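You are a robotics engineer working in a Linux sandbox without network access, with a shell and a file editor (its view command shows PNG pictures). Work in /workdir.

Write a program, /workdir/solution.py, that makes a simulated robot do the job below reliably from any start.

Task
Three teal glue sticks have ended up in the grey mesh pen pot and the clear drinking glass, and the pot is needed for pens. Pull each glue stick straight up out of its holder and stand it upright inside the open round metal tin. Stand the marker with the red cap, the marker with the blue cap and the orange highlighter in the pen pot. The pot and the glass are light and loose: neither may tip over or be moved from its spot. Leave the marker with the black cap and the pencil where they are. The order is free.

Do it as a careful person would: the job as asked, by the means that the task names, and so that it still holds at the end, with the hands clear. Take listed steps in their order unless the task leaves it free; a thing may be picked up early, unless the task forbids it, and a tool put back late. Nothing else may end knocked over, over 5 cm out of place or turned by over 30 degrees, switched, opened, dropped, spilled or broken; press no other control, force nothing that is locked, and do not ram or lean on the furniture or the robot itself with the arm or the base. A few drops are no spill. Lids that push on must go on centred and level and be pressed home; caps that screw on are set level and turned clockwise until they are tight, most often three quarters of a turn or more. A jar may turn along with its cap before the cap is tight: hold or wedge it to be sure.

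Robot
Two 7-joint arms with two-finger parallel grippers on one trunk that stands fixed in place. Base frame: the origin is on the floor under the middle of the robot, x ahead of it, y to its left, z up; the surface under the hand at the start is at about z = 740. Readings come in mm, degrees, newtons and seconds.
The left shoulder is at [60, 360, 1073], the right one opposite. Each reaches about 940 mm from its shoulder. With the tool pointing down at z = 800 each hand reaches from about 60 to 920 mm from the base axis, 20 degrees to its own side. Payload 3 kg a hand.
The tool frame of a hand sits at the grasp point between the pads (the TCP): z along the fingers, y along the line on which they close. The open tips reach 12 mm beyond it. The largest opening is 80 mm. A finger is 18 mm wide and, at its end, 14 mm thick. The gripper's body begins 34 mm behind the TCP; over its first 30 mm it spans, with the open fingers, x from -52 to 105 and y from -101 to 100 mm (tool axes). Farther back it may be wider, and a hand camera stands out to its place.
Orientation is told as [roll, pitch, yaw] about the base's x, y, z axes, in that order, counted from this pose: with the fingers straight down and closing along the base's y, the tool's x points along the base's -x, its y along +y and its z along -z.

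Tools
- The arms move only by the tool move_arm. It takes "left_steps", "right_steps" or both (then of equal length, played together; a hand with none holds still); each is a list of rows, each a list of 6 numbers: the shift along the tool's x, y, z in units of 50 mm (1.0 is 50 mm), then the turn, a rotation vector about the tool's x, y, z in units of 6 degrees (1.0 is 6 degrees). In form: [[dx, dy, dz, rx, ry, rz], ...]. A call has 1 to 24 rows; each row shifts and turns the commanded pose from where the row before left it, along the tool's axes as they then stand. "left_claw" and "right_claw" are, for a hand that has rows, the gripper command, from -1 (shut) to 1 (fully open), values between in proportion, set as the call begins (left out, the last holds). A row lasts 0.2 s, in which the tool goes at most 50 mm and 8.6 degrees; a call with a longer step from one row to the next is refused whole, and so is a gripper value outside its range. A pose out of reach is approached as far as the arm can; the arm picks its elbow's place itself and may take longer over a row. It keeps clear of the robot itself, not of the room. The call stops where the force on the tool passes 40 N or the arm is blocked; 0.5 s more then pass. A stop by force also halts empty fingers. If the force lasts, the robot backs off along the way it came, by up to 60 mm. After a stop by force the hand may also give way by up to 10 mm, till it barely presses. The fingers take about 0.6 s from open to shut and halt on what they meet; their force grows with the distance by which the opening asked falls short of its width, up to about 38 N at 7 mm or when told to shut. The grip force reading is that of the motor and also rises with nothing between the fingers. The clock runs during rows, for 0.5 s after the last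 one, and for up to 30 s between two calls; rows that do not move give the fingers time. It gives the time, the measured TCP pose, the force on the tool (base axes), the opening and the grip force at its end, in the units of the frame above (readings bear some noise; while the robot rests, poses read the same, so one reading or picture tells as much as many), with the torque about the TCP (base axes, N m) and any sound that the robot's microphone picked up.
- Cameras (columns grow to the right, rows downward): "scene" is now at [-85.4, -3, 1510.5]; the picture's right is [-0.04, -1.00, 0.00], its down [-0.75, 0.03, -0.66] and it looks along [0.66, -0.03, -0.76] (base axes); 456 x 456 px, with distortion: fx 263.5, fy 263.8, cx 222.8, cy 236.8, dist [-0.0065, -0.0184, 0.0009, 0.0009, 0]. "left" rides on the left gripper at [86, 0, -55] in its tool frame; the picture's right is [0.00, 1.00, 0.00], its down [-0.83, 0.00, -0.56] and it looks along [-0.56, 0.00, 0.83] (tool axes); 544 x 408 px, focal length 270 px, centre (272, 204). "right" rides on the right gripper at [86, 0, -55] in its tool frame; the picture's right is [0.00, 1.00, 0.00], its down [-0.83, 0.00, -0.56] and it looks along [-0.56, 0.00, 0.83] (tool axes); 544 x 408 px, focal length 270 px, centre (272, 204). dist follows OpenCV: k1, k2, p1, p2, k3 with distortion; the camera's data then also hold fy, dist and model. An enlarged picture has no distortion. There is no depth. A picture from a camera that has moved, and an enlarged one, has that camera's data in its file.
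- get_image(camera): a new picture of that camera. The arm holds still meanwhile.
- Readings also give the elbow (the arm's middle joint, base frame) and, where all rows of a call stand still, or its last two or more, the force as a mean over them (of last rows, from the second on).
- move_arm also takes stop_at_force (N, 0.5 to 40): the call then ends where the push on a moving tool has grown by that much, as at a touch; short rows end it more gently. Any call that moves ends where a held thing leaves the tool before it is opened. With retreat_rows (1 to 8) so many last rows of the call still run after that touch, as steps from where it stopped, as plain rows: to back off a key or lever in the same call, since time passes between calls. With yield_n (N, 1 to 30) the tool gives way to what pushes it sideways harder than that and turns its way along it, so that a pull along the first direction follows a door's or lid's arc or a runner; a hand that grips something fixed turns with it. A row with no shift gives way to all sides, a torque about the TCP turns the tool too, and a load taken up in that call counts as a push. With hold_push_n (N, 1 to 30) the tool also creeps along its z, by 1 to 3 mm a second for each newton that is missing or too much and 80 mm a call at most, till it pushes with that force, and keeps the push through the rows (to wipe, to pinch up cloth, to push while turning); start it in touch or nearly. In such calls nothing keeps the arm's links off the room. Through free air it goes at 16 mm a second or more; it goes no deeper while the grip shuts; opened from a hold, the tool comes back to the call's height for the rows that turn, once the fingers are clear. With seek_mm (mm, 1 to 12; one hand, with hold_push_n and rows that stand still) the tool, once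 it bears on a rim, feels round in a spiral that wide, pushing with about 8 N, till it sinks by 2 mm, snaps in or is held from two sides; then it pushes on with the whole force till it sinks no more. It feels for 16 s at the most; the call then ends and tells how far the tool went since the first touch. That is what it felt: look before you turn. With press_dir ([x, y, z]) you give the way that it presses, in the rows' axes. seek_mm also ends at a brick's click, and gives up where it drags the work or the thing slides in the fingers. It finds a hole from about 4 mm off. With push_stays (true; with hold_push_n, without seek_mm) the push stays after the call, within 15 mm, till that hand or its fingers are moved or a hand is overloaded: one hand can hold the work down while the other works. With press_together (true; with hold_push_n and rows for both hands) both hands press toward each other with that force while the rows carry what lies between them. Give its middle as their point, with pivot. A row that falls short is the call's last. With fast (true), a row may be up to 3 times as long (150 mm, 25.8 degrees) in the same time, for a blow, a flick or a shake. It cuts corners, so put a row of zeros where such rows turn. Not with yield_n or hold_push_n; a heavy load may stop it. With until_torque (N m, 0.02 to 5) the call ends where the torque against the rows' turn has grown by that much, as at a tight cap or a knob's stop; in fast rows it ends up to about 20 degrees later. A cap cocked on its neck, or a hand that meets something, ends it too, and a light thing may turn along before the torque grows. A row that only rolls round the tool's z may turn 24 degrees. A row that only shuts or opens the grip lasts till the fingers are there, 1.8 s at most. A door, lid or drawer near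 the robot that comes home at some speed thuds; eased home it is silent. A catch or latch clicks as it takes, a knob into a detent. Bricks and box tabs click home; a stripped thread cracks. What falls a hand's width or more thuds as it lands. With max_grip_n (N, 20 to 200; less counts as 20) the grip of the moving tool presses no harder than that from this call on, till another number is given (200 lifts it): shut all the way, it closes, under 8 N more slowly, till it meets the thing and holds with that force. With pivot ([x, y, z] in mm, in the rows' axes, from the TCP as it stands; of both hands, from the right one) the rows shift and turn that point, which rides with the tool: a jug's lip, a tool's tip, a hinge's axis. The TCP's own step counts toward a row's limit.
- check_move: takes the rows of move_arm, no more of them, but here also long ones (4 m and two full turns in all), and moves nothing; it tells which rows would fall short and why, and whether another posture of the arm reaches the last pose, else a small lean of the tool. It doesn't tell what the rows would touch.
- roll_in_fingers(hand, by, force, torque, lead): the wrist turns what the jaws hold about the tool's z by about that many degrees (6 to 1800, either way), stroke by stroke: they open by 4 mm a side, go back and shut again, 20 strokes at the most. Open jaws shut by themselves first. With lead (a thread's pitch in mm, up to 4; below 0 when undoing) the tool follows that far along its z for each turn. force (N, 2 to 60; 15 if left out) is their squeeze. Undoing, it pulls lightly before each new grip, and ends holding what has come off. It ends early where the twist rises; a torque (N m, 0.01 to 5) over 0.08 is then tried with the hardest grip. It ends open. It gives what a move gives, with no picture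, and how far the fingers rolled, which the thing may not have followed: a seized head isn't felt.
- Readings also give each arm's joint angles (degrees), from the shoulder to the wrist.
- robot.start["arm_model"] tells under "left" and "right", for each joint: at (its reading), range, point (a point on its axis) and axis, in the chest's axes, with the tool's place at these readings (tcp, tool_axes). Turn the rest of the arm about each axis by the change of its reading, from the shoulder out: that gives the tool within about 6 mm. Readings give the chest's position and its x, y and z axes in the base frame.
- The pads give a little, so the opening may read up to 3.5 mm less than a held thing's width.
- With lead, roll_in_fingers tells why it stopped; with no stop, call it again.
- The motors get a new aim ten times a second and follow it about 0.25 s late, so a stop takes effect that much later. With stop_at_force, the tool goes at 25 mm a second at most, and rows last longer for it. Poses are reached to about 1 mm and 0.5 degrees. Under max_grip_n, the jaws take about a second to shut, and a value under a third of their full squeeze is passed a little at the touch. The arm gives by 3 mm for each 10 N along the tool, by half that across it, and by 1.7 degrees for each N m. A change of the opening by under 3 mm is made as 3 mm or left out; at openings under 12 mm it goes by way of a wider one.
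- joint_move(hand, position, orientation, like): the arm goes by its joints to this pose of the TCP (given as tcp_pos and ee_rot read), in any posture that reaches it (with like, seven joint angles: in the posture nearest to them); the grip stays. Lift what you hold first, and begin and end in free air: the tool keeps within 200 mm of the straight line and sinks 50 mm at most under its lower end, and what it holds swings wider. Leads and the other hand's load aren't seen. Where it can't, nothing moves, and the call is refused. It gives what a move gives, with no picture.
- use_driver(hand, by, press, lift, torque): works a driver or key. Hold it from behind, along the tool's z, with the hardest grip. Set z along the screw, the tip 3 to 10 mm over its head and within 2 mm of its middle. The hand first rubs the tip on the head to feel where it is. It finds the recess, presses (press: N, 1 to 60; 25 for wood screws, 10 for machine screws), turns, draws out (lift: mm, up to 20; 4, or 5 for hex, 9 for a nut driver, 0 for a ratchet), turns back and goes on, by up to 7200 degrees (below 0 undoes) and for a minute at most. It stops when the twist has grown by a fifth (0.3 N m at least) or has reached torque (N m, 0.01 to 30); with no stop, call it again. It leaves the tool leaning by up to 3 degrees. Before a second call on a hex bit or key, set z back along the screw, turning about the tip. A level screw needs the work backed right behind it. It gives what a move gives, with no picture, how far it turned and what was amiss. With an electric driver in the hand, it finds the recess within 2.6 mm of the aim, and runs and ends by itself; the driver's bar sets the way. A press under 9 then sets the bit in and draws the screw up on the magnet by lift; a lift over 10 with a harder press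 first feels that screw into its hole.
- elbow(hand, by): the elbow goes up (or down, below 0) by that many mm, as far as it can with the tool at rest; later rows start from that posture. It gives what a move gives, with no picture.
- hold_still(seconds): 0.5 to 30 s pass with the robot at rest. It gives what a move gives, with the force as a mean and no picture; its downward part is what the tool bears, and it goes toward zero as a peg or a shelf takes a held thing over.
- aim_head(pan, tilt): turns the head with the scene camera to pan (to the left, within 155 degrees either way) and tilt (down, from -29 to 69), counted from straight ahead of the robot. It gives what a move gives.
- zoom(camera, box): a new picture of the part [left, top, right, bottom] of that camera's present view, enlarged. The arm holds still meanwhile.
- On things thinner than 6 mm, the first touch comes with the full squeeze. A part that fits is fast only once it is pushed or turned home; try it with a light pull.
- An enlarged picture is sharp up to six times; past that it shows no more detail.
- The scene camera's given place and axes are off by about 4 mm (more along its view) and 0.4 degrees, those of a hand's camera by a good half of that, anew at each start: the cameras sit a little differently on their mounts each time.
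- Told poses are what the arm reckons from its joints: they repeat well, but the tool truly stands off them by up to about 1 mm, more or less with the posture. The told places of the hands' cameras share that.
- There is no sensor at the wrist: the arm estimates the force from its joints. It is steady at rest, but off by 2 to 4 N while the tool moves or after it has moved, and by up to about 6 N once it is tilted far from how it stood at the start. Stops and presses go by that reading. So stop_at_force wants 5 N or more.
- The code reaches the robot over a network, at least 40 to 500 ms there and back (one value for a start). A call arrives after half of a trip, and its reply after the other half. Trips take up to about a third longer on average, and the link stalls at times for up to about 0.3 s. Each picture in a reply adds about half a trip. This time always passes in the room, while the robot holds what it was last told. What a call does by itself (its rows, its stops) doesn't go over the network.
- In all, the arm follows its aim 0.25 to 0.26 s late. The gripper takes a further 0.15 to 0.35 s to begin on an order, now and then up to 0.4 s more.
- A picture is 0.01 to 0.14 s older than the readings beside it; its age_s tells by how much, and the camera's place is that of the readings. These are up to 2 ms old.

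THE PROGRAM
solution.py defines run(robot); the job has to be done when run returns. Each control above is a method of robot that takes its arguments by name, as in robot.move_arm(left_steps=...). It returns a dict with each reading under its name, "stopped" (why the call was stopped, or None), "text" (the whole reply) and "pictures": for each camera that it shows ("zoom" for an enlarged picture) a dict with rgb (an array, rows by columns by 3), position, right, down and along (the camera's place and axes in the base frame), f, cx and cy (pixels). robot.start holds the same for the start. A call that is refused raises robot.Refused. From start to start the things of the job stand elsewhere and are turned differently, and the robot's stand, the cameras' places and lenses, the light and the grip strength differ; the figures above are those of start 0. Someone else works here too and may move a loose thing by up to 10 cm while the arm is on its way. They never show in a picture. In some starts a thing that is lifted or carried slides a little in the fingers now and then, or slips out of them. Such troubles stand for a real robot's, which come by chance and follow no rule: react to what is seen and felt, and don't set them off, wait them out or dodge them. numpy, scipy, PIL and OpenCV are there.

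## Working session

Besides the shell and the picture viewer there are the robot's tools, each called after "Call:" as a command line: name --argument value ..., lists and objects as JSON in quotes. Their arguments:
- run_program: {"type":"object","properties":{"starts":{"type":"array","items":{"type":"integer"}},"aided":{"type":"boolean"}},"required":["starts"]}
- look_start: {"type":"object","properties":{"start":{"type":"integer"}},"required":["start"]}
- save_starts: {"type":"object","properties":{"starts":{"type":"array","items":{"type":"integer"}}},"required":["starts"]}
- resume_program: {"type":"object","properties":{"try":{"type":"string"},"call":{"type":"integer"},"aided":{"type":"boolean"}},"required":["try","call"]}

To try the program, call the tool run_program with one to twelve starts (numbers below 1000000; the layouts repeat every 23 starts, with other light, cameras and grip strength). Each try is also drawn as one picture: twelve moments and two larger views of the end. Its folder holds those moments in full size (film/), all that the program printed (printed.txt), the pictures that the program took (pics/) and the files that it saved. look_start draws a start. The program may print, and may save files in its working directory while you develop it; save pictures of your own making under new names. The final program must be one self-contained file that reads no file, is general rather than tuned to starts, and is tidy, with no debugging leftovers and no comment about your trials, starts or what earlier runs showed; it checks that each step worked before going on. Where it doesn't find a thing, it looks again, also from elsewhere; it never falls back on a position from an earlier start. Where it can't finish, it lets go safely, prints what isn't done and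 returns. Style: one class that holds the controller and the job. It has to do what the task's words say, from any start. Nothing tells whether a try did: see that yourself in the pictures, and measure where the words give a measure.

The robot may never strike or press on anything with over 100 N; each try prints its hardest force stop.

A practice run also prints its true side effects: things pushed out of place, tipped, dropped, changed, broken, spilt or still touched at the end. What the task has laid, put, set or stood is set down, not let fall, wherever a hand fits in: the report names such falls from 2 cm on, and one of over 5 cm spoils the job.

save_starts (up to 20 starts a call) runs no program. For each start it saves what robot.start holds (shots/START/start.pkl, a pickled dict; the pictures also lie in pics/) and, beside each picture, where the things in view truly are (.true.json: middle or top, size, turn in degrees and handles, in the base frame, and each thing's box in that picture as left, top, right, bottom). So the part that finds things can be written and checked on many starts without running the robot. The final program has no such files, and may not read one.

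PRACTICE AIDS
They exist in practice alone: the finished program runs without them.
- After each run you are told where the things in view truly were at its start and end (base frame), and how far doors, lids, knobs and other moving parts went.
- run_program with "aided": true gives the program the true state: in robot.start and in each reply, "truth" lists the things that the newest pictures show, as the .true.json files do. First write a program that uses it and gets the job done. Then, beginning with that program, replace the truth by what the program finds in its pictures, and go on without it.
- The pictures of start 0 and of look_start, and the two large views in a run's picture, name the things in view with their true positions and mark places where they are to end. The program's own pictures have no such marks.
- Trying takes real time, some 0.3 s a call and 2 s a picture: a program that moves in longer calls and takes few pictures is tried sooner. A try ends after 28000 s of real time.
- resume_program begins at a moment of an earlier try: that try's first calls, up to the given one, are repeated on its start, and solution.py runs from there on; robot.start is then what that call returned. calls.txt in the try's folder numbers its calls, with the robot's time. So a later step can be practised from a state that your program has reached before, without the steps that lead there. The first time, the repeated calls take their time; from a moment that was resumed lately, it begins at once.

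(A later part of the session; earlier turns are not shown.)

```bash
  for s in map(int,sys.argv[1:]):
    D=load(f'009_start{s}'); J=mkjob(s); truth=[t for d in D for t in d['truth'] if 'centre' in t]
    T={k:np.array([t for t in truth if t['name']==n][0]['centre'][:2]) for k,n in(('pot','pen pot'),('tin','cable tin'),('glass','tumbler'))}
    t0=time.time()
    for h in M.SIDE: J.calibrate(h,[(d['pic'],d['pose']) for d in D if d['hand']==h and d['tag'] in('start','survey')])
    V=lambda tag,h=None:[J.make_view(d['hand'],d['pic'],d['pose'],d['w']) for d in D if d['tag']==tag and h in(None,d['hand'])]
    sv=V('survey'); J.map_desk(sv)
    ims.append(np.dstack([(J.desk['edge']>0)*120,np.clip(J.desk['clutter']*3,0,255),J.desk['edge']*0]))
    o=f'{s}: '
    for n in ('tin','pot','glass'):
        c,q=J.fit_holder(n,sv,(440,-520),(860,400)); J.set_holder(n,c); o+=f'{n} {np.round(c-T[n],1)} {q:.2f}; '
    print(o,round(time.time()-t0,1))
    o='   desk: '
    for n in M.RODS:
        r=J.find_rod(n,sv,None)
        if r: 
            o+=f'{n[:4]} {r.quality:.2f} {terr(r,truth)}; '
            if r.quality>.42:
                J.rods.append(r); r=J.find_rod(n,sv,None); o+=f'(next {r.quality if r else 0:.2f}) '
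    print(o,round(time.time()-t0,1))
    for n in ('pot','glass','tin'):
        vs=V(n,'right'); o=f'   {n}: '
        for sub in (vs[:2],vs[2:])+((V(n,'left'),) if n=='pot' else ()):
            c,q=J.fit_holder(n,sub,T[n]-13,T[n]+15); o+=f'{np.round(c-T[n],1)} {q:.2f}; '
        J.refit_holder(n,vs[:2])
        for k in range(3):
            r=J.find_rod('glue stick',vs[:2],n)
            if not r: break
            o+=f' | {r.quality:.2f} {terr(r,truth)}'
            if r.quality<.22: break
            J.rods.append(r)
        if n!='tin' or 1: print(o,round(time.time()-t0,1))
  sheet(ims,cols=4,scale=.6)
E
cd dev; python3 test_see.py 1 9 10 21
```

```text
1: tin [ 0.2 -0.7] 0.71; pot [-0.4 -0.9] 0.61; glass [1.6 0.1] 0.41;  2.4
   desk: glue 0.43 top[ 327.2 -142.2] lean 101; (next 0.00) red  0.75 [ 2.9 -0.9] -0.1 z0.00; (next 0.21) blue 0.78 [ 0.1 -1.7] -0.4 z0.00; (next 0.32) high 0.80 [ 1.4 -0.9] 0.6 z0.00; (next 0.35)  8.1
   pot: [ 0.1 -0.4] 0.78; [-0.9  0.1] 0.86; [ 0.5 -1.4] 0.71;  | 0.38 top[0.1 0.1] lean 0 | 0.29 top[-0.4 -0.3] lean 0 | 0.16 top[ 4.3 20.1] lean 174 9.2
   glass: [-1.2 -0.2] 0.53; [ 1.5 -0.1] 0.50;  | 0.57 top[-0.2 -0.2] lean 0 | 0.13 top[ 17.4 -14. ] lean 9 10.1
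   tin: [-0.1 -0.3] 0.64; [ 1.  -0.3] 0.73;  10.5
9: tin [-1.7 -1.9] 0.58; pot [-2.1 -1.6] 0.59; glass [-0.8 -1.7] 0.21;  2.0
   desk: red  0.79 [-0.9  0.3] 0.0 z0.00; (next 0.27) blue 0.76 [-0.6 -0.2] -0.5 z0.00; (next 0.36) high 0.82 [-1.8 -1.3] 0.0 z0.00; (next 0.34)  6.8
   pot: [-0.   0.4] 0.65; [ 0.6 -0.6] 0.69; [-1.5 -0.3] 0.80;  | 0.37 top[ 0.1 -0.5] lean 0 | 0.29 top[ 0.  -0.9] lean 9 | 0.16 top[ 5.9 19.1] lean 171 7.9
   glass: [-1.4 -0.6] 0.50; [-1.6 -1.1] 0.53;  | 0.59 top[-0.2 -0.4] lean 0 | 0.12 top[ 16.5 -12.5] lean 0 8.7
   tin: [-1.3 -1.6] 0.60; [ 0.6 -0.2] 0.70;  8.9
10: tin [-1.4 -1.8] 0.63; pot [-0.9 -1.9] 0.56; glass [-2.5 -1. ] 0.44;  1.9
   desk: glue 0.35 top[404.   83.6] lean 82; red  0.81 [-0.4 -0.6] -0.7 z0.00; (next 0.31) blue 0.71 [ 3.1 -1.3] -1.6 z0.00; (next 0.24) high 0.78 [ 2.  -0.6] 0.2 z0.00; (next 0.31)  6.6
   pot: [-0.5 -1.2] 0.80; [-0.8 -1.4] 0.84; [ 1.3 -0.5] 0.72;  | 0.35 top[ 2.  -1.3] lean 19 | 0.24 top[-0.7 -2.7] lean 15 | 0.17 top[ 6.4 16.2] lean 172 7.6
   glass: [-2.1 -0.7] 0.52; [ 0.1 -1.4] 0.52;  | 0.59 top[-1.6 -0.8] lean 0 | 0.13 top[ 15.  -12.9] lean 0 8.4
   tin: [-1.4 -0.4] 0.62; [-0.6 -2.5] 0.73;  8.8
21: tin [-2.5  0.4] 0.56; pot [ 0.2 -0.4] 0.45; glass [-1.9 -0.6] 0.23;  2.2
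   desk: red  0.78 [-1.2 -1. ] -0.6 z0.00; (next 0.28) blue 0.65 [1.2 1.2] 0.3 z0.00; (next 0.26) high 0.78 [-1.   0.3] -0.1 z0.00; (next 0.34)  7.0
   pot: [-0.2 -1.1] 0.74; [-0.4 -1.3] 0.81; [-0.2  0. ] 0.73;  | 0.39 top[ 4.2 -1.5] lean 21 | 0.24 top[-0.5  0.7] lean 15 | 0.14 top[ 4.  15.6] lean 172 8.0
   glass: [-0.8 -1.3] 0.54; [-2.  -1.2] 0.51;  | 0.56 top[-0.9 -1.4] lean 0 | 0.12 top[ 16.1 -13.1] lean 0 8.8
   tin: [-0.6 -1.9] 0.57; [-0.5 -1.1] 0.68;  9.2
```

```bash
cd /workdir; ls -la . dev runs; cat dev/main.py
```

```text
.:
total 40
drwxr-xr-x  7 agent agent 4096 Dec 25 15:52 .
drwxr-xr-x 22 root  root  4096 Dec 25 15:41 ..
drwxr-xr-x  2 agent agent 4096 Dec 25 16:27 dev
drwxr-xr-x  2 agent agent 4096 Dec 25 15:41 pics
drwxr-xr-x 18 agent agent 4096 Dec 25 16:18 runs
drwxr-xr-x 25 agent agent 4096 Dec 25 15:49 shots
-rw-r--r--  1 agent agent 5146 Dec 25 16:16 solution.py
drwxr-xr-x  3 agent agent 4096 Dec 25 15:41 start0
-rw-r--r--  1 agent agent  623 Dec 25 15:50 tools_dump.py

dev:
total 80
drwxr-xr-x 2 agent agent  4096 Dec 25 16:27 .
drwxr-xr-x 7 agent agent  4096 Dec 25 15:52 ..
-rw-r--r-- 1 agent agent  4110 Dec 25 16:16 base.py
-rw-r--r-- 1 agent agent  2340 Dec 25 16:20 colours.py
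-rw-r--r-- 1 agent agent  2032 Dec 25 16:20 fingers.py
-rw-r--r-- 1 agent agent   703 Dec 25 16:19 load.py
-rw-r--r-- 1 agent agent 34839 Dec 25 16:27 main.py
-rw-r--r-- 1 agent agent  1208 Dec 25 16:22 measure.py
-rw-r--r-- 1 agent agent  1335 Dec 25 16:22 measure2.py
-rw-r--r-- 1 agent agent   645 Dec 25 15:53 mont.py
-rw-r--r-- 1 agent agent  2608 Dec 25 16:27 test_see.py

runs:
total 72
drwxr-xr-x 18 agent agent 4096 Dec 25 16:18 .
drwxr-xr-x  7 agent agent 4096 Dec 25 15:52 ..
drwxr-xr-x  4 agent agent 4096 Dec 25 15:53 003_start0
drwxr-xr-x  4 agent agent 4096 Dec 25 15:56 004_start0
drwxr-xr-x  4 agent agent 4096 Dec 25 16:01 005_start0
drwxr-xr-x  4 agent agent 4096 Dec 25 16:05 006_start0
drwxr-xr-x  4 agent agent 4096 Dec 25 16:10 007_start0
drwxr-xr-x  4 agent agent 4096 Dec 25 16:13 008_start0
drwxr-xr-x  4 agent agent 4096 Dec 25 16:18 009_start1
drwxr-xr-x  4 agent agent 4096 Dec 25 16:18 009_start10
drwxr-xr-x  4 agent agent 4096 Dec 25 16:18 009_start15
drwxr-xr-x  4 agent agent 4096 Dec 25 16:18 009_start18
drwxr-xr-x  4 agent agent 4096 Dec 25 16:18 009_start19
drwxr-xr-x  4 agent agent 4096 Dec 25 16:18 009_start2
drwxr-xr-x  4 agent agent 4096 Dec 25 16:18 009_start21
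drwxr-xr-x  4 agent agent 4096 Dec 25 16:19 009_start4
drwxr-xr-x  4 agent agent 4096 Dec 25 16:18 009_start7
drwxr-xr-x  4 agent agent 4096 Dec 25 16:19 009_start9
"""Stand the glue sticks in the tin and the three pens in the pen pot.

Lengths are in mm and angles in degrees. Glue sticks and pens are "rods": banded
cylinders whose outlines are fitted to the pictures of the hand cameras. The pot,
the glass and the tin are "holders". A hand's pose is (position, yaw, pitch); its
fingers always close along a level line.
"""
from itertools import product
from types import SimpleNamespace as Record

import cv2
import numpy as np
from scipy.spatial.transform import Rotation

UP = np.array([0.0, 0.0, 1.0])
DESK = 740.0
DESK_RGB = np.array([184.0, 160.0, 102.0])      # the desk top in neutral light
WORK_AREA = np.array([[380, -620], [1080, 680]])  # the part of the desk that is mapped
CELL = 2                                        # mm per cell of that map
CLUTTER_TOP = DESK + 200                        # dark, bulky things are taken to be this tall

SIDE = {"left": 1, "right": -1}
SHOULDER = np.array([60.0, 360.0, 1073.0])      # the left one; the right one is mirrored
WRIST_TURN = (-205, 116)                        # left hand's yaw against its arm's bearing
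CAMERA_PLACE = np.array([86.0, 0.0, -55.0])     # tool frame
CAMERA_AXES = np.array([[0, -0.827, -0.5625], [1, 0, 0], [0, -0.5625, 0.827]])
PICTURE = np.array([544, 408])
PAD = np.array([0.0, 0.0, 3.0])                 # middle of the finger pads, tool frame
TOUCH = 6.0                                     # N

HOLDERS = {
    "pot": Record(bore=36.0, radius=40.0, height=98.0, floor=4.0),
    "tin": Record(bore=76.0, radius=80.0, height=70.0, floor=4.0),
    "glass": Record(bore=35.5, radius=39.5, height=92.0, floor=12.0),
}
# A band is (from, to, radius, coloured or white), counted from the tail to the cap's end.
MARKER = dict(length=135.0, radius=8.7, tip=6.5, grip=19.0, count=1, home="pot",
              bands=[(0, 8, 8.4, True), (8, 87.5, 8.4, False), (90, 135, 8.7, True)])
RODS = {
    "glue stick": Record(colour="teal", length=97.0, radius=12.3, tip=11.0, grip=13.0, count=3,
                         home="tin", bands=[(0, 59, 12.0, False), (59, 97, 12.3, True)]),
    "red marker": Record(colour="red", **MARKER),
    "blue marker": Record(colour="blue", **MARKER),
    "highlighter": Record(colour="orange", length=122.0, radius=8.3, tip=6.2, grip=10.0, count=1,
                          home="pot", bands=[(0, 8.5, 8.0, False), (8.5, 78.3, 8.0, True),
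                                             (81, 122, 8.3, True)]),
}
# Where the first, second and third rod should stand, ahead of and beside a holder's middle.
SLOTS = {"pot": [(21, -8), (0, 21), (-21, -8)], "tin": [(33, 0), (-17, 29), (-17, -29)]}


def unit(vectors):
    return vectors / np.maximum(np.linalg.norm(vectors, axis=-1, keepdims=True), 1e-9)


def ramp(values, low, high):
    return np.clip((values - low) / (high - low), 0, 1)


def heading(degrees):
    """Level unit vectors at these bearings."""
    angle = np.radians(degrees)
    return np.stack([np.cos(angle), np.sin(angle), 0 * angle], -1)


def bearing(vector):
    return np.degrees(np.arctan2(vector[1], vector[0]))


def tool_axes(yaw, pitch, roll=0.0):
    """The tool's axes as columns, in the base frame."""
    return Rotation.from_euler("xyz", [roll, pitch, yaw], degrees=True).as_matrix() * [-1, 1, -1]


def corner_distance(a, b):
    """Signed distance from a shape, given the distances beyond two of its square faces."""
    return np.hypot(np.maximum(a, 0), np.maximum(b, 0)) + np.minimum(np.maximum(a, b), 0)


def cylinder_points(start, end, radius):
    """Points on the two end circles of a cylinder."""
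    axis = unit(end - start)
    u = unit(np.cross(axis, np.eye(3)[np.argmin(abs(axis))]))
    ring = radius * heading(np.arange(0, 360, 20.0)) @ np.array([u, np.cross(axis, u), axis])
    return np.concatenate([start + ring, end + ring])


def finger_points(opening):
    """Points on the two fingers' surfaces in the tool frame, as [finger, point, xyz]."""
    sections = [(12, 6.5, 0, 14.1), (9, 8.75, 0, 14.1), (5, 8.75, 0, 14.1), (0, 8.75, 0, 14.1),
                (-6, 8.75, 0, 14.1), (-10, 9.3, 9, 16.8), (-14, 9.6, 11, 19.4),
                (-19, 10, 12, 22.5), (-24, 10.5, 11, 25), (-30, 10.5, 11, 25)]
    finger = np.array([(x, opening / 2 + y, z) for z, half, inner, outer in sections
                       for x in (-half, 0, half) for y in np.linspace(inner, outer, 4)])
    return np.array([finger, finger * [1, -1, 1]])


def hand_spheres():
    """Rows of (x, y, z, radius) that enclose the hand behind the fingers, with a margin."""
    body = [(x, y, z, 18) for x in (-11, 11) for y in range(-90, 91, 15) for z in (-47, -67, -87)]
    box = [(-38, y, z, 20) for y in (-5, 5) for z in (-58, -70)]
    camera = [(90, 0, -65, 27), (60, 0, -82, 15), (35, 0, -95, 15)]
    flange = [(0, 0, z, 55) for z in (-130, -170, -210, -250)]
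    lugs = [(0, y, -125, 33) for y in (-75, 75)]
    return np.array(body + box + camera + flange + lugs, float)


class DeskJob:
    """The controller, the things as last seen, and the job."""

    def __init__(self, robot):
        self.robot = robot
        self.state = robot.start
        self.random = np.random.default_rng(0)
        self.aim = {}        # hand -> commanded pose
        self.cameras = {}    # hand -> colour gains and error of its place
        self.holders = {}    # name -> holder, once found
        self.rods = []       # the rods that rest somewhere
        self.held = None     # the rod in a hand, in that tool's frame
        self.desk = None     # map of the desk: distances from its edge and from clutter
        self.outlines = {}
        for hand in SIDE:
            self.adopt_pose(hand)

    # ------------------------------------------------------------------ motion

    def measured(self, hand):
        roll, pitch, yaw = self.state[hand + "_ee_rot"]
        return np.array(self.state[hand + "_tcp_pos"], float), tool_axes(yaw, pitch, roll)

    def opening(self, hand):
        return self.state[hand + "_grip_width"]

    def adopt_pose(self, hand):
        """Take the measured pose as the commanded one, keeping count of whole turns."""
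        position, axes = self.measured(hand)
        _, pitch, yaw = self.state[hand + "_ee_rot"]
        near = SIDE[hand] * (self.state[hand + "_joint angles"][6]
                             + self.state[hand + "_joint angles"][4]) * -1
        near = self.aim[hand].yaw if hand in self.aim else 0 * near
        yaw += 360 * round((near - yaw) / 360)
        self.aim[hand] = Record(position=position, axes=axes, yaw=yaw, pitch=pitch)

    def plan_rows(self, hand, goals, step, turn):
        """Rows from the commanded pose through the goals, each with the pose it leads to."""
        last, plan = self.aim[hand], []
        for position, yaw, pitch in goals:
            start = np.array([*last.position, last.yaw, last.pitch])
            change = np.array([*position, yaw, pitch]) - start
            count = max(np.linalg.norm(change[:3]) / step, np.linalg.norm(change[3:]) / turn, 1)
            for part in np.linspace(0, 1, int(np.ceil(count)) + 1)[1:]:
                pose = start + part * change
                aim = Record(position=pose[:3], axes=tool_axes(*pose[3:]), yaw=pose[3], pitch=pose[4])
                shift = (aim.position - last.position) @ last.axes
                twist = Rotation.from_matrix(last.axes.T @ aim.axes).as_rotvec(degrees=True)
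                plan.append(([*(shift / 50).tolist(), *(twist / 6).tolist()], aim))
                last = aim
        return plan

    def command(self, hand, rows, **options):
        """Run rows; notices when the held rod is gone."""
        self.state = self.robot.move_arm(**{hand + "_steps": rows}, **options)
        held = self.held
        if held and held.hand == hand and self.opening(hand) < held.kind.radius:
            self.held = None
            self.adopt_pose(hand)
            raise RuntimeError(f"the {held.name} left the fingers")

    def move(self, hand, goals, speed=None, guard=None):
        """Go through the goals. With a guard (N), returns False where a touch ends the move."""
        step, turn = (24, 6) if self.held else (44, 7.5)
        plan = self.plan_rows(hand, goals, speed * 0.2 if speed else step, turn)
        plan.append(([0.0] * 6, plan[-1][1]))
        options = {"stop_at_force": guard} if guard else {}
        for first in range(0, len(plan), 24):
            rows, aims = zip(*plan[first:first + 24])
            self.command(hand, list(rows), **options)
            position, axes = self.measured(hand)
            stopped = self.state["stopped"]
            if stopped or np.linalg.norm(position - aims[-1].position) > 5 \
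                    or np.linalg.norm(axes - aims[-1].axes) > 0.06:
                self.aim[hand] = min((self.aim[hand], *aims), key=lambda aim: np.linalg.norm(
                    aim.position - position) + 100 * np.linalg.norm(aim.axes - axes))
                self.adopt_pose(hand)
                if stopped and guard:
                    return False
                raise RuntimeError(f"the {hand} hand fell short: {stopped or 'out of reach'}")
            self.aim[hand] = aims[-1]
        return True

    def shift(self, hand, position, **options):
        """Go straight to a position without turning."""
        aim = self.aim[hand]
        return self.move(hand, [(position, aim.yaw, aim.pitch)], **options)

    def settle(self, hand):
        """Work off what is left between the commanded and the measured position."""
        aim = self.aim[hand]
        for _ in range(3):
            error = aim.position - self.measured(hand)[0]
            if np.linalg.norm(error[:2]) < 0.55 and abs(error[2]) < 0.9:
                break
            self.command(hand, [[*(0.8 * error @ aim.axes / 50).tolist(), 0, 0, 0], [0] * 6])

    def set_opening(self, hand, width):
        """Small changes go by way of a wider opening, as the gripper would skip them."""
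        change = abs(width - self.opening(hand))
        for aim in [] if change < 0.7 else [width] if change > 4 else [width + 9, width]:
            self.command(hand, [[0] * 6], **{hand + "_claw": min(aim / 40 - 1, 1.0)})

    def cruise_height(self):
        """TCP height at which the hand and what it holds pass over all things."""
        tops = [DESK + 110] + [max(end[2] for end in self.ends(rod)) for rod in self.rods]
        if not self.held:
            return max(tops) + 85
        return max(tops) + 20 + max(np.linalg.norm(end) for end in self.ends(self.held))

    def route(self, hand, position, yaw, pitch):
        """Goals that lead to a pose from above; wide turns are made with the fingers down."""
        aim = self.aim[hand]
        if np.linalg.norm((position - aim.position)[:2]) < 12 \
                and np.hypot(yaw - aim.yaw, pitch - aim.pitch) < 8:
            return [(position, yaw, pitch)]
        start, end = aim.position.copy(), np.array(position, float)
        start[2], end[2] = max(start[2], self.cruise_height()), max(end[2], self.cruise_height())
        goals = [(start, aim.yaw, aim.pitch)] if start[2] > aim.position[2] + 1 else []
        if abs(yaw - aim.yaw) > 50:
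            goals += [(start + part * (end - start), aim.yaw + part * (yaw - aim.yaw), 0.0)
                      for part in (0.2, 0.8)]
        goals.append((end, yaw, pitch))
        return goals + ([(position, yaw, pitch)] if end[2] > position[2] + 1 else [])

    def travel(self, hand, position, yaw=0.0, pitch=0.0):
        self.move(hand, self.route(hand, np.array(position, float), yaw, pitch))

    def rise(self, hand):
        """Go straight up to the cruise height."""
        x, y, z = self.aim[hand].position
        if z < self.cruise_height() - 1:
            self.shift(hand, np.array([x, y, self.cruise_height()]), speed=80 if self.held else 120)

    def park(self, hand):
        position, aim = np.array([480, 390 * SIDE[hand], 1080.0]), self.aim[hand]
        if np.linalg.norm(aim.position - position) > 10 or abs(aim.yaw) > 5:
            self.travel(hand, position)

    def make_room_for(self, hand):
        self.park("left" if hand == "right" else "right")

    def reaches(self, hand, goals):
        rows = [row for row, _ in self.plan_rows(hand, goals, 200, 45)]
        try:
            return "fall short" not in self.robot.check_move(**{hand + "_steps": rows})["text"]
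        except self.robot.Refused:
            return False

    # ---------------------------------------------------------------- pictures

    @staticmethod
    def project(view, points):
        """Pixel columns and rows of points in the base frame."""
        local = (points - view.position) @ view.axes
        scale = view.f / np.maximum(local[..., 2], 1.0)
        return view.cx - 0.5 + scale * local[..., 0], view.cy - 0.5 + scale * local[..., 1]

    def sample(self, view, image, points):
        """The image's values at a two-dimensional array of points; zero outside the picture."""
< truncated lines 315-437 >
...                    for r, z in (rings[:2], rings[2:]))
            darker = (off[..., 1] - on[..., 1]) / 0.6
            if name == "glass":
                contrast = np.clip(darker, -1, 1)
            else:
                contrast = np.maximum(on[..., 0] - off[..., 0],
                                      np.clip(darker, -1, 1) * on[..., 0] * off[..., 0])
            seen = on[..., 2] * off[..., 2]
            total, weight = total + (contrast * seen).sum(1), weight + seen.sum(1)
        return total / np.maximum(weight, len(pairs) * min(len(views), 1.5))

    def fit_holder(self, name, views, low, high):
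        """The best place for a holder within a rectangle, and its score."""
        grid = np.array([(x, y, 0.0) for x in np.arange(low[0], high[0], 4.0)
                         for y in np.arange(low[1], high[1], 4.0)])
        for other in self.holders.values():
            if other.name != name:
                gap = np.linalg.norm(grid[:, :2] - other.centre, axis=1) - other.radius
                grid = grid[gap > HOLDERS[name].radius - 12]
        if not len(grid):
            return None, 0.0
        scores = np.concatenate([self.holder_score(name, views, part, 3.5)
                                 for part in np.array_split(grid, len(grid) // 4000 + 1)])
        widths = (1.5, 3.0) if views[0].f < 300 else (0.6, 1.5)

        def score(centres):
            return np.mean([self.holder_score(name, views, centres, w) for w in widths], 0)

        fits = [self.climb(score, start, [2.5, 2.5, 0], 8, 48)
                for start in grid[np.argsort(-scores)[:3]]]
        centre, quality = max(fits, key=lambda fit: fit[1])
        return centre[:2], quality

    def set_holder(self, name, centre):
        """Note a holder's place; what stands in it moves along."""
        if name in self.holders:
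            for rod in self.contents(name):
                rod.tail[:2] += centre - self.holders[name].centre
        self.holders[name] = Record(name=name, centre=centre, **vars(HOLDERS[name]))

    def refit_holder(self, name, views):
        """Measure a holder again near its noted place. Returns how far it lay off."""
        old = self.holders[name].centre
        centre, quality = self.fit_holder(name, views, old - 14, old + 16)
        if quality < (0.2 if name == "glass" else 0.3):
            self.desk = None
            raise RuntimeError(f"the {name} is not where it was")
        self.set_holder(name, centre)
        return np.linalg.norm(centre - old)

    def holder_points(self, name):
        holder = self.holders[name]
        foot = np.append(holder.centre, DESK)
        top = max([DESK + 110] + [end[2] for rod in self.contents(name) for end in self.ends(rod)])
        return cylinder_points(foot, np.append(holder.centre, top), holder.radius + 4)

    # -------------------------------------------------------------------- rods

    @staticmethod
    def ends(rod):
        return rod.tail, rod.tail + rod.kind.length * rod.axis

    def foot(self, rod):
        return min(self.ends(rod), key=lambda end: end[2])

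    def holder_of(self, rod):
        """Name of the holder in which a rod rests, or None."""
        for name, holder in self.holders.items():
            if np.linalg.norm(self.foot(rod)[:2] - holder.centre) < holder.radius:
                return name
        return None

    def contents(self, name):
        return [rod for rod in self.rods if self.holder_of(rod) == name]

    def missing(self, name):
        held = [self.held] if self.held else []
        return RODS[name].count - sum(rod.name == name for rod in self.rods + held)

    def outline(self, name, width):
        """Pairs of points just inside and outside the edges of a rod's bands.

        Rows: length and radius of the inner point, the same of the outer one, angle round
        the axis from the side facing the camera, the end that the pair lies on (or 0),
        and its weights for the rod's colour and for white.
        """
        if (name, width) not in self.outlines:
            kind, rows = RODS[name], []
            for start, stop, radius, coloured in kind.bands:
                weights, inset = (1, 0) if coloured else (0, 0.6), min(width, (stop - start) / 2)
                count = int(np.ceil((stop - start) / (7 if coloured else 11)))
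                for s, angle in product(np.linspace(start, stop - 3, 2 * count + 1)[1::2], (-90, 90)):
                    rows.append((s, radius - width, s, radius + width, angle, 0, *weights))
                for s, way in ((start, -1), (stop, 1)):
                    if s in (0, kind.length):
                        r = kind.tip if way > 0 else radius
                        rows += [(s - way * inset, r - width, s + way * width, r + width, angle, way,
                                  *weights) for angle in (-60, -30, 0, 30, 60)]
                    elif coloured:
                        rows += [(s - way * inset, radius, s + way * inset, radius, angle, 0, *weights)
                                 for angle in (-45, 0, 45)]
            self.outlines[name, width] = np.array(rows, np.float32)
        return self.outlines[name, width]

    def rod_score(self, name, views, tails, axes, widths):
        """How well the views show a rod in each of these poses: 1 is a perfect outline."""
        kind = RODS[name]
        rows = np.concatenate([self.outline(name, width) for width in widths])
        angle, end, weights = np.radians(rows[:, 4]), rows[:, 5], rows[:, 6:]
        total = weight = 0
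        for view in views:
            to_camera = view.position - tails
            along = (to_camera * axes).sum(1, keepdims=True)
            facing = unit(to_camera - along * axes)
            beyond = end * (along - (end > 0) * kind.length) > 0   # then the far arc is the edge
            spokes = (np.where(beyond, -1, 1) * np.cos(angle))[..., None] * facing[:, None] \
                + np.sin(angle)[:, None] * np.cross(axes, facing)[:, None]
            image = np.dstack([view.maps[kind.colour], view.maps["white"], view.seen])
            inner, outer = (self.sample(view, image, tails[:, None] + s[:, None] * axes[:, None]
                                        + r[:, None] * spokes)
                            for s, r in (rows[:, :2].T, rows[:, 2:4].T))
            seen = inner[..., 2] * outer[..., 2]
            total = total + (((inner - outer)[..., :2] * weights).sum(2) * seen).sum(1)
            weight = weight + seen @ weights.sum(1)
        return total / np.maximum(weight, weights.sum() * min(len(views), 1.3))

    def rest(self, name, poses):
        """Tails and axes of rods that rest on the desk or on a holder's floor.

        A pose is the x and y of the middle of the cap, and a vector along the axis.
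        """
        kind, axes = RODS[name], unit(poses[:, 2:])
        tails = np.column_stack([poses[:, :2], np.zeros(len(poses))]) - np.mean(kind.bands[-1][:2]) * axes
        feet = tails + kind.length * axes * (axes[:, 2:] < 0)
        floor = np.full(len(poses), DESK)
        for holder in self.holders.values():
            floor[np.linalg.norm(feet[:, :2] - holder.centre, axis=1) < holder.radius] += holder.floor
        tails[:, 2] = floor + kind.radius * np.linalg.norm(axes[:, :2], axis=1) \
            - kind.length * np.minimum(axes[:, 2], 0)
        return tails, axes

    def rest_score(self, name, views, poses, widths, others):
        """rod_score of resting poses, less a penalty for passing through walls or other rods."""
        kind = RODS[name]
        tails, axes = self.rest(name, poses)
        line = tails[:, None] + np.linspace(0.1, 0.9, 7)[:, None] * kind.length * axes[:, None]
        overlap = kind.radius - 4 - self.clearance(line, others).min(1)
        return self.rod_score(name, views, tails, axes, widths) - 0.04 * np.maximum(overlap, 0)

    def fit_rod(self, name, views, pose, spread, others):
        """Refine a resting pose; a rod that is nearly level or upright is taken as exactly so."""
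        widths = (1.5, 4.0) if views[0].f < 300 else (0.6, 1.5, 4.0)

        def score(poses):
            return self.rest_score(name, views, poses, widths, others)

        pose, quality = self.climb(score, pose, spread)
        axis = unit(pose[2:])
        if abs(axis[2]) > np.cos(np.radians(4)):
            pose, quality = self.climb(score, [*pose[:2], 0, 0, np.sign(axis[2])], [1, 1, 0, 0, 0], 7, 48)
        elif abs(axis[2]) < 0.1:
            pose, quality = self.climb(score, [*pose[:2], *axis[:2], 0], [1.5, 1.5, 0.02, 0.02, 0], 8, 64)
        tails, axes = self.rest(name, pose[None])
        return Record(name=name, kind=RODS[name], tail=tails[0], axis=axes[0], quality=quality)

    def guess_poses(self, name, views):
        """Poses, lying, upright and leaning, that put a coloured band on a patch of that colour."""
        kind, count, guesses = RODS[name], 150, []
        middles = np.array([(start + stop) / 2 for start, stop, _, coloured in kind.bands if coloured])
        for view in views:
            mask = (view.maps[kind.colour] * view.seen > 0.45).astype(np.uint8)
            _, labels, stats, centres = cv2.connectedComponentsWithStats(mask)
            pixel_area = (np.linalg.norm(view.position[2] - DESK) / view.f) ** 2
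            for label in np.argsort(-stats[1:, 4])[:12] + 1:
                if stats[label, 4] * pixel_area < 20:
                    break
                pixels = self.random.choice(np.argwhere(labels == label)[:, ::-1], count).astype(float)
                pixels[::2] = centres[label]
                rays = np.column_stack([(pixels + 0.5 - [view.cx, view.cy]) / view.f,
                                        np.ones(count)]) @ view.axes.T
                lean = np.radians(self.random.choice([90, 90, 90, 90, 0, 0, 0, 12, 22, 32], count))
                axes = heading(self.random.uniform(0, 360, count)) * np.sin(lean)[:, None]
                axes[:, 2] = np.round(np.cos(lean), 6) * self.random.choice([-1, 1], count)
                s = self.random.choice(middles, count)
                z = DESK + 3 + kind.radius * np.sin(lean) + s * axes[:, 2] \
                    - kind.length * np.minimum(axes[:, 2], 0)
                points = view.position + rays * ((z - view.position[2]) / rays[:, 2])[:, None]
                caps = points + (middles[-1] - s)[:, None] * axes
                guesses.append(np.column_stack([caps[:, :2], axes])[rays[:, 2] < -0.1])
        return np.concatenate(guesses) if guesses else np.zeros((0, 5))

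    def find_rod(self, name, views, place):
        """The best new rod of this kind in a holder, or on the bare desk if place is None."""
        poses = self.guess_poses(name, views)
        tails, axes = self.rest(name, poses)
        feet = (tails + RODS[name].length * axes * (axes[:, 2:] < 0))[:, :2]
        if place:
            holder = self.holders[place]
            poses = poses[np.linalg.norm(feet - holder.centre, axis=1) < holder.radius]
        else:
            poses = poses[self.map_value("edge", feet) > -15]
        if not len(poses):
            return None

        def score(trials):
            return self.rest_score(name, views, trials, (4.0,), self.rods)

        order = np.argsort(-np.concatenate([score(part) for part in
                                            np.array_split(poses, len(poses) // 2000 + 1)]))
        poses, fits = poses[order], []
        while len(poses) and len(fits) < 8:
            fits.append(self.climb(score, poses[0], [5, 5, 0.1, 0.1, 0.04], 6, 80))
            poses = poses[np.linalg.norm((poses - poses[0]) * [1, 1, 40, 40, 40], axis=1) > 16]
        fits.sort(key=lambda fit: -fit[1])
        rods = [self.fit_rod(name, views, pose, [2, 2, 0.04, 0.04, 0.04], self.rods)
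                for pose, _ in fits[:3]]
        return max((rod for rod in rods if self.holder_of(rod) == place),
                   key=lambda rod: rod.quality, default=None)

    def find_rods(self, views, place):
        """Note anew which rods are in a holder, or on the bare desk if place is None."""
        self.rods = [rod for rod in self.rods if self.holder_of(rod) != place]
        for name in RODS:
            while self.missing(name):
                rod = self.find_rod(name, views, place)
                if rod is None or rod.quality < (0.22 if place else 0.42):
                    break
                self.rods.append(rod)

    # --------------------------------------------------------- map of the desk

    def map_desk(self, views):
        """Map the distance from the desk's edge, and from dark, bulky things on the desk."""
        xs, ys = (np.arange(low, high, CELL) for low, high in WORK_AREA.T)
        points = np.dstack([*np.meshgrid(xs, ys, indexing="ij"), np.full((len(xs), len(ys)), DESK)])
        layers = [self.sample(view, np.dstack([view.maps["desk"], view.light, view.seen]), points)
                  for view in views]
        bare = sum((layer[..., 0] * layer[..., 2] > 0.6) for layer in layers) > 0
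        bare = cv2.morphologyEx(bare.astype(np.uint8), cv2.MORPH_OPEN, np.ones((7, 7)))
        _, labels, stats, _ = cv2.connectedComponentsWithStats(bare)
        top = np.zeros_like(bare)
        hull = cv2.convexHull(cv2.findNonZero((labels == 1 + np.argmax(stats[1:, 4])).astype(np.uint8)))
        cv2.fillConvexPoly(top, hull, 1)
        lit = sum((layer[..., 2] > 0.99) & (layer[..., 1] > -1.1) for layer in layers) > 0
        clutter = cv2.morphologyEx((top & ~lit).astype(np.uint8), cv2.MORPH_OPEN, np.ones((13, 13)))

        def distance(mask):
            return CELL * cv2.distanceTransform(np.pad(mask, 1), cv2.DIST_L2, 5)[1:-1, 1:-1]

        self.desk = {"edge": distance(top) - distance(1 - top),
                     "clutter": CELL * cv2.distanceTransform(1 - clutter, cv2.DIST_L2, 5)}

    def map_value(self, layer, points):
        cells = ((points[..., :2] - WORK_AREA[0]) / CELL).astype(int)
        cells = np.clip(cells, 0, np.array(self.desk[layer].shape) - 1)
        return self.desk[layer][cells[..., 0], cells[..., 1]]

    def clearance(self, points, rods):
        """Distance of points from the holders' walls, the given rods and the clutter."""
        z = points[..., 2]
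        gap = corner_distance(self.map_value("clutter", points) - 8, z - CLUTTER_TOP)
        for holder in self.holders.values():
            radial = np.linalg.norm(points[..., :2] - holder.centre, axis=-1)
            wall = np.maximum(holder.bore - radial, radial - holder.radius)
            gap = np.minimum(gap, corner_distance(wall, z - DESK - holder.height))
        for rod in rods:
            offset = points - np.mean(self.ends(rod), 0)
            along = offset @ rod.axis
            radial = np.linalg.norm(offset - along[..., None] * rod.axis, axis=-1)
            gap = np.minimum(gap, corner_distance(radial - rod.kind.radius,
                                                  abs(along) - rod.kind.length / 2))
        return gap
```

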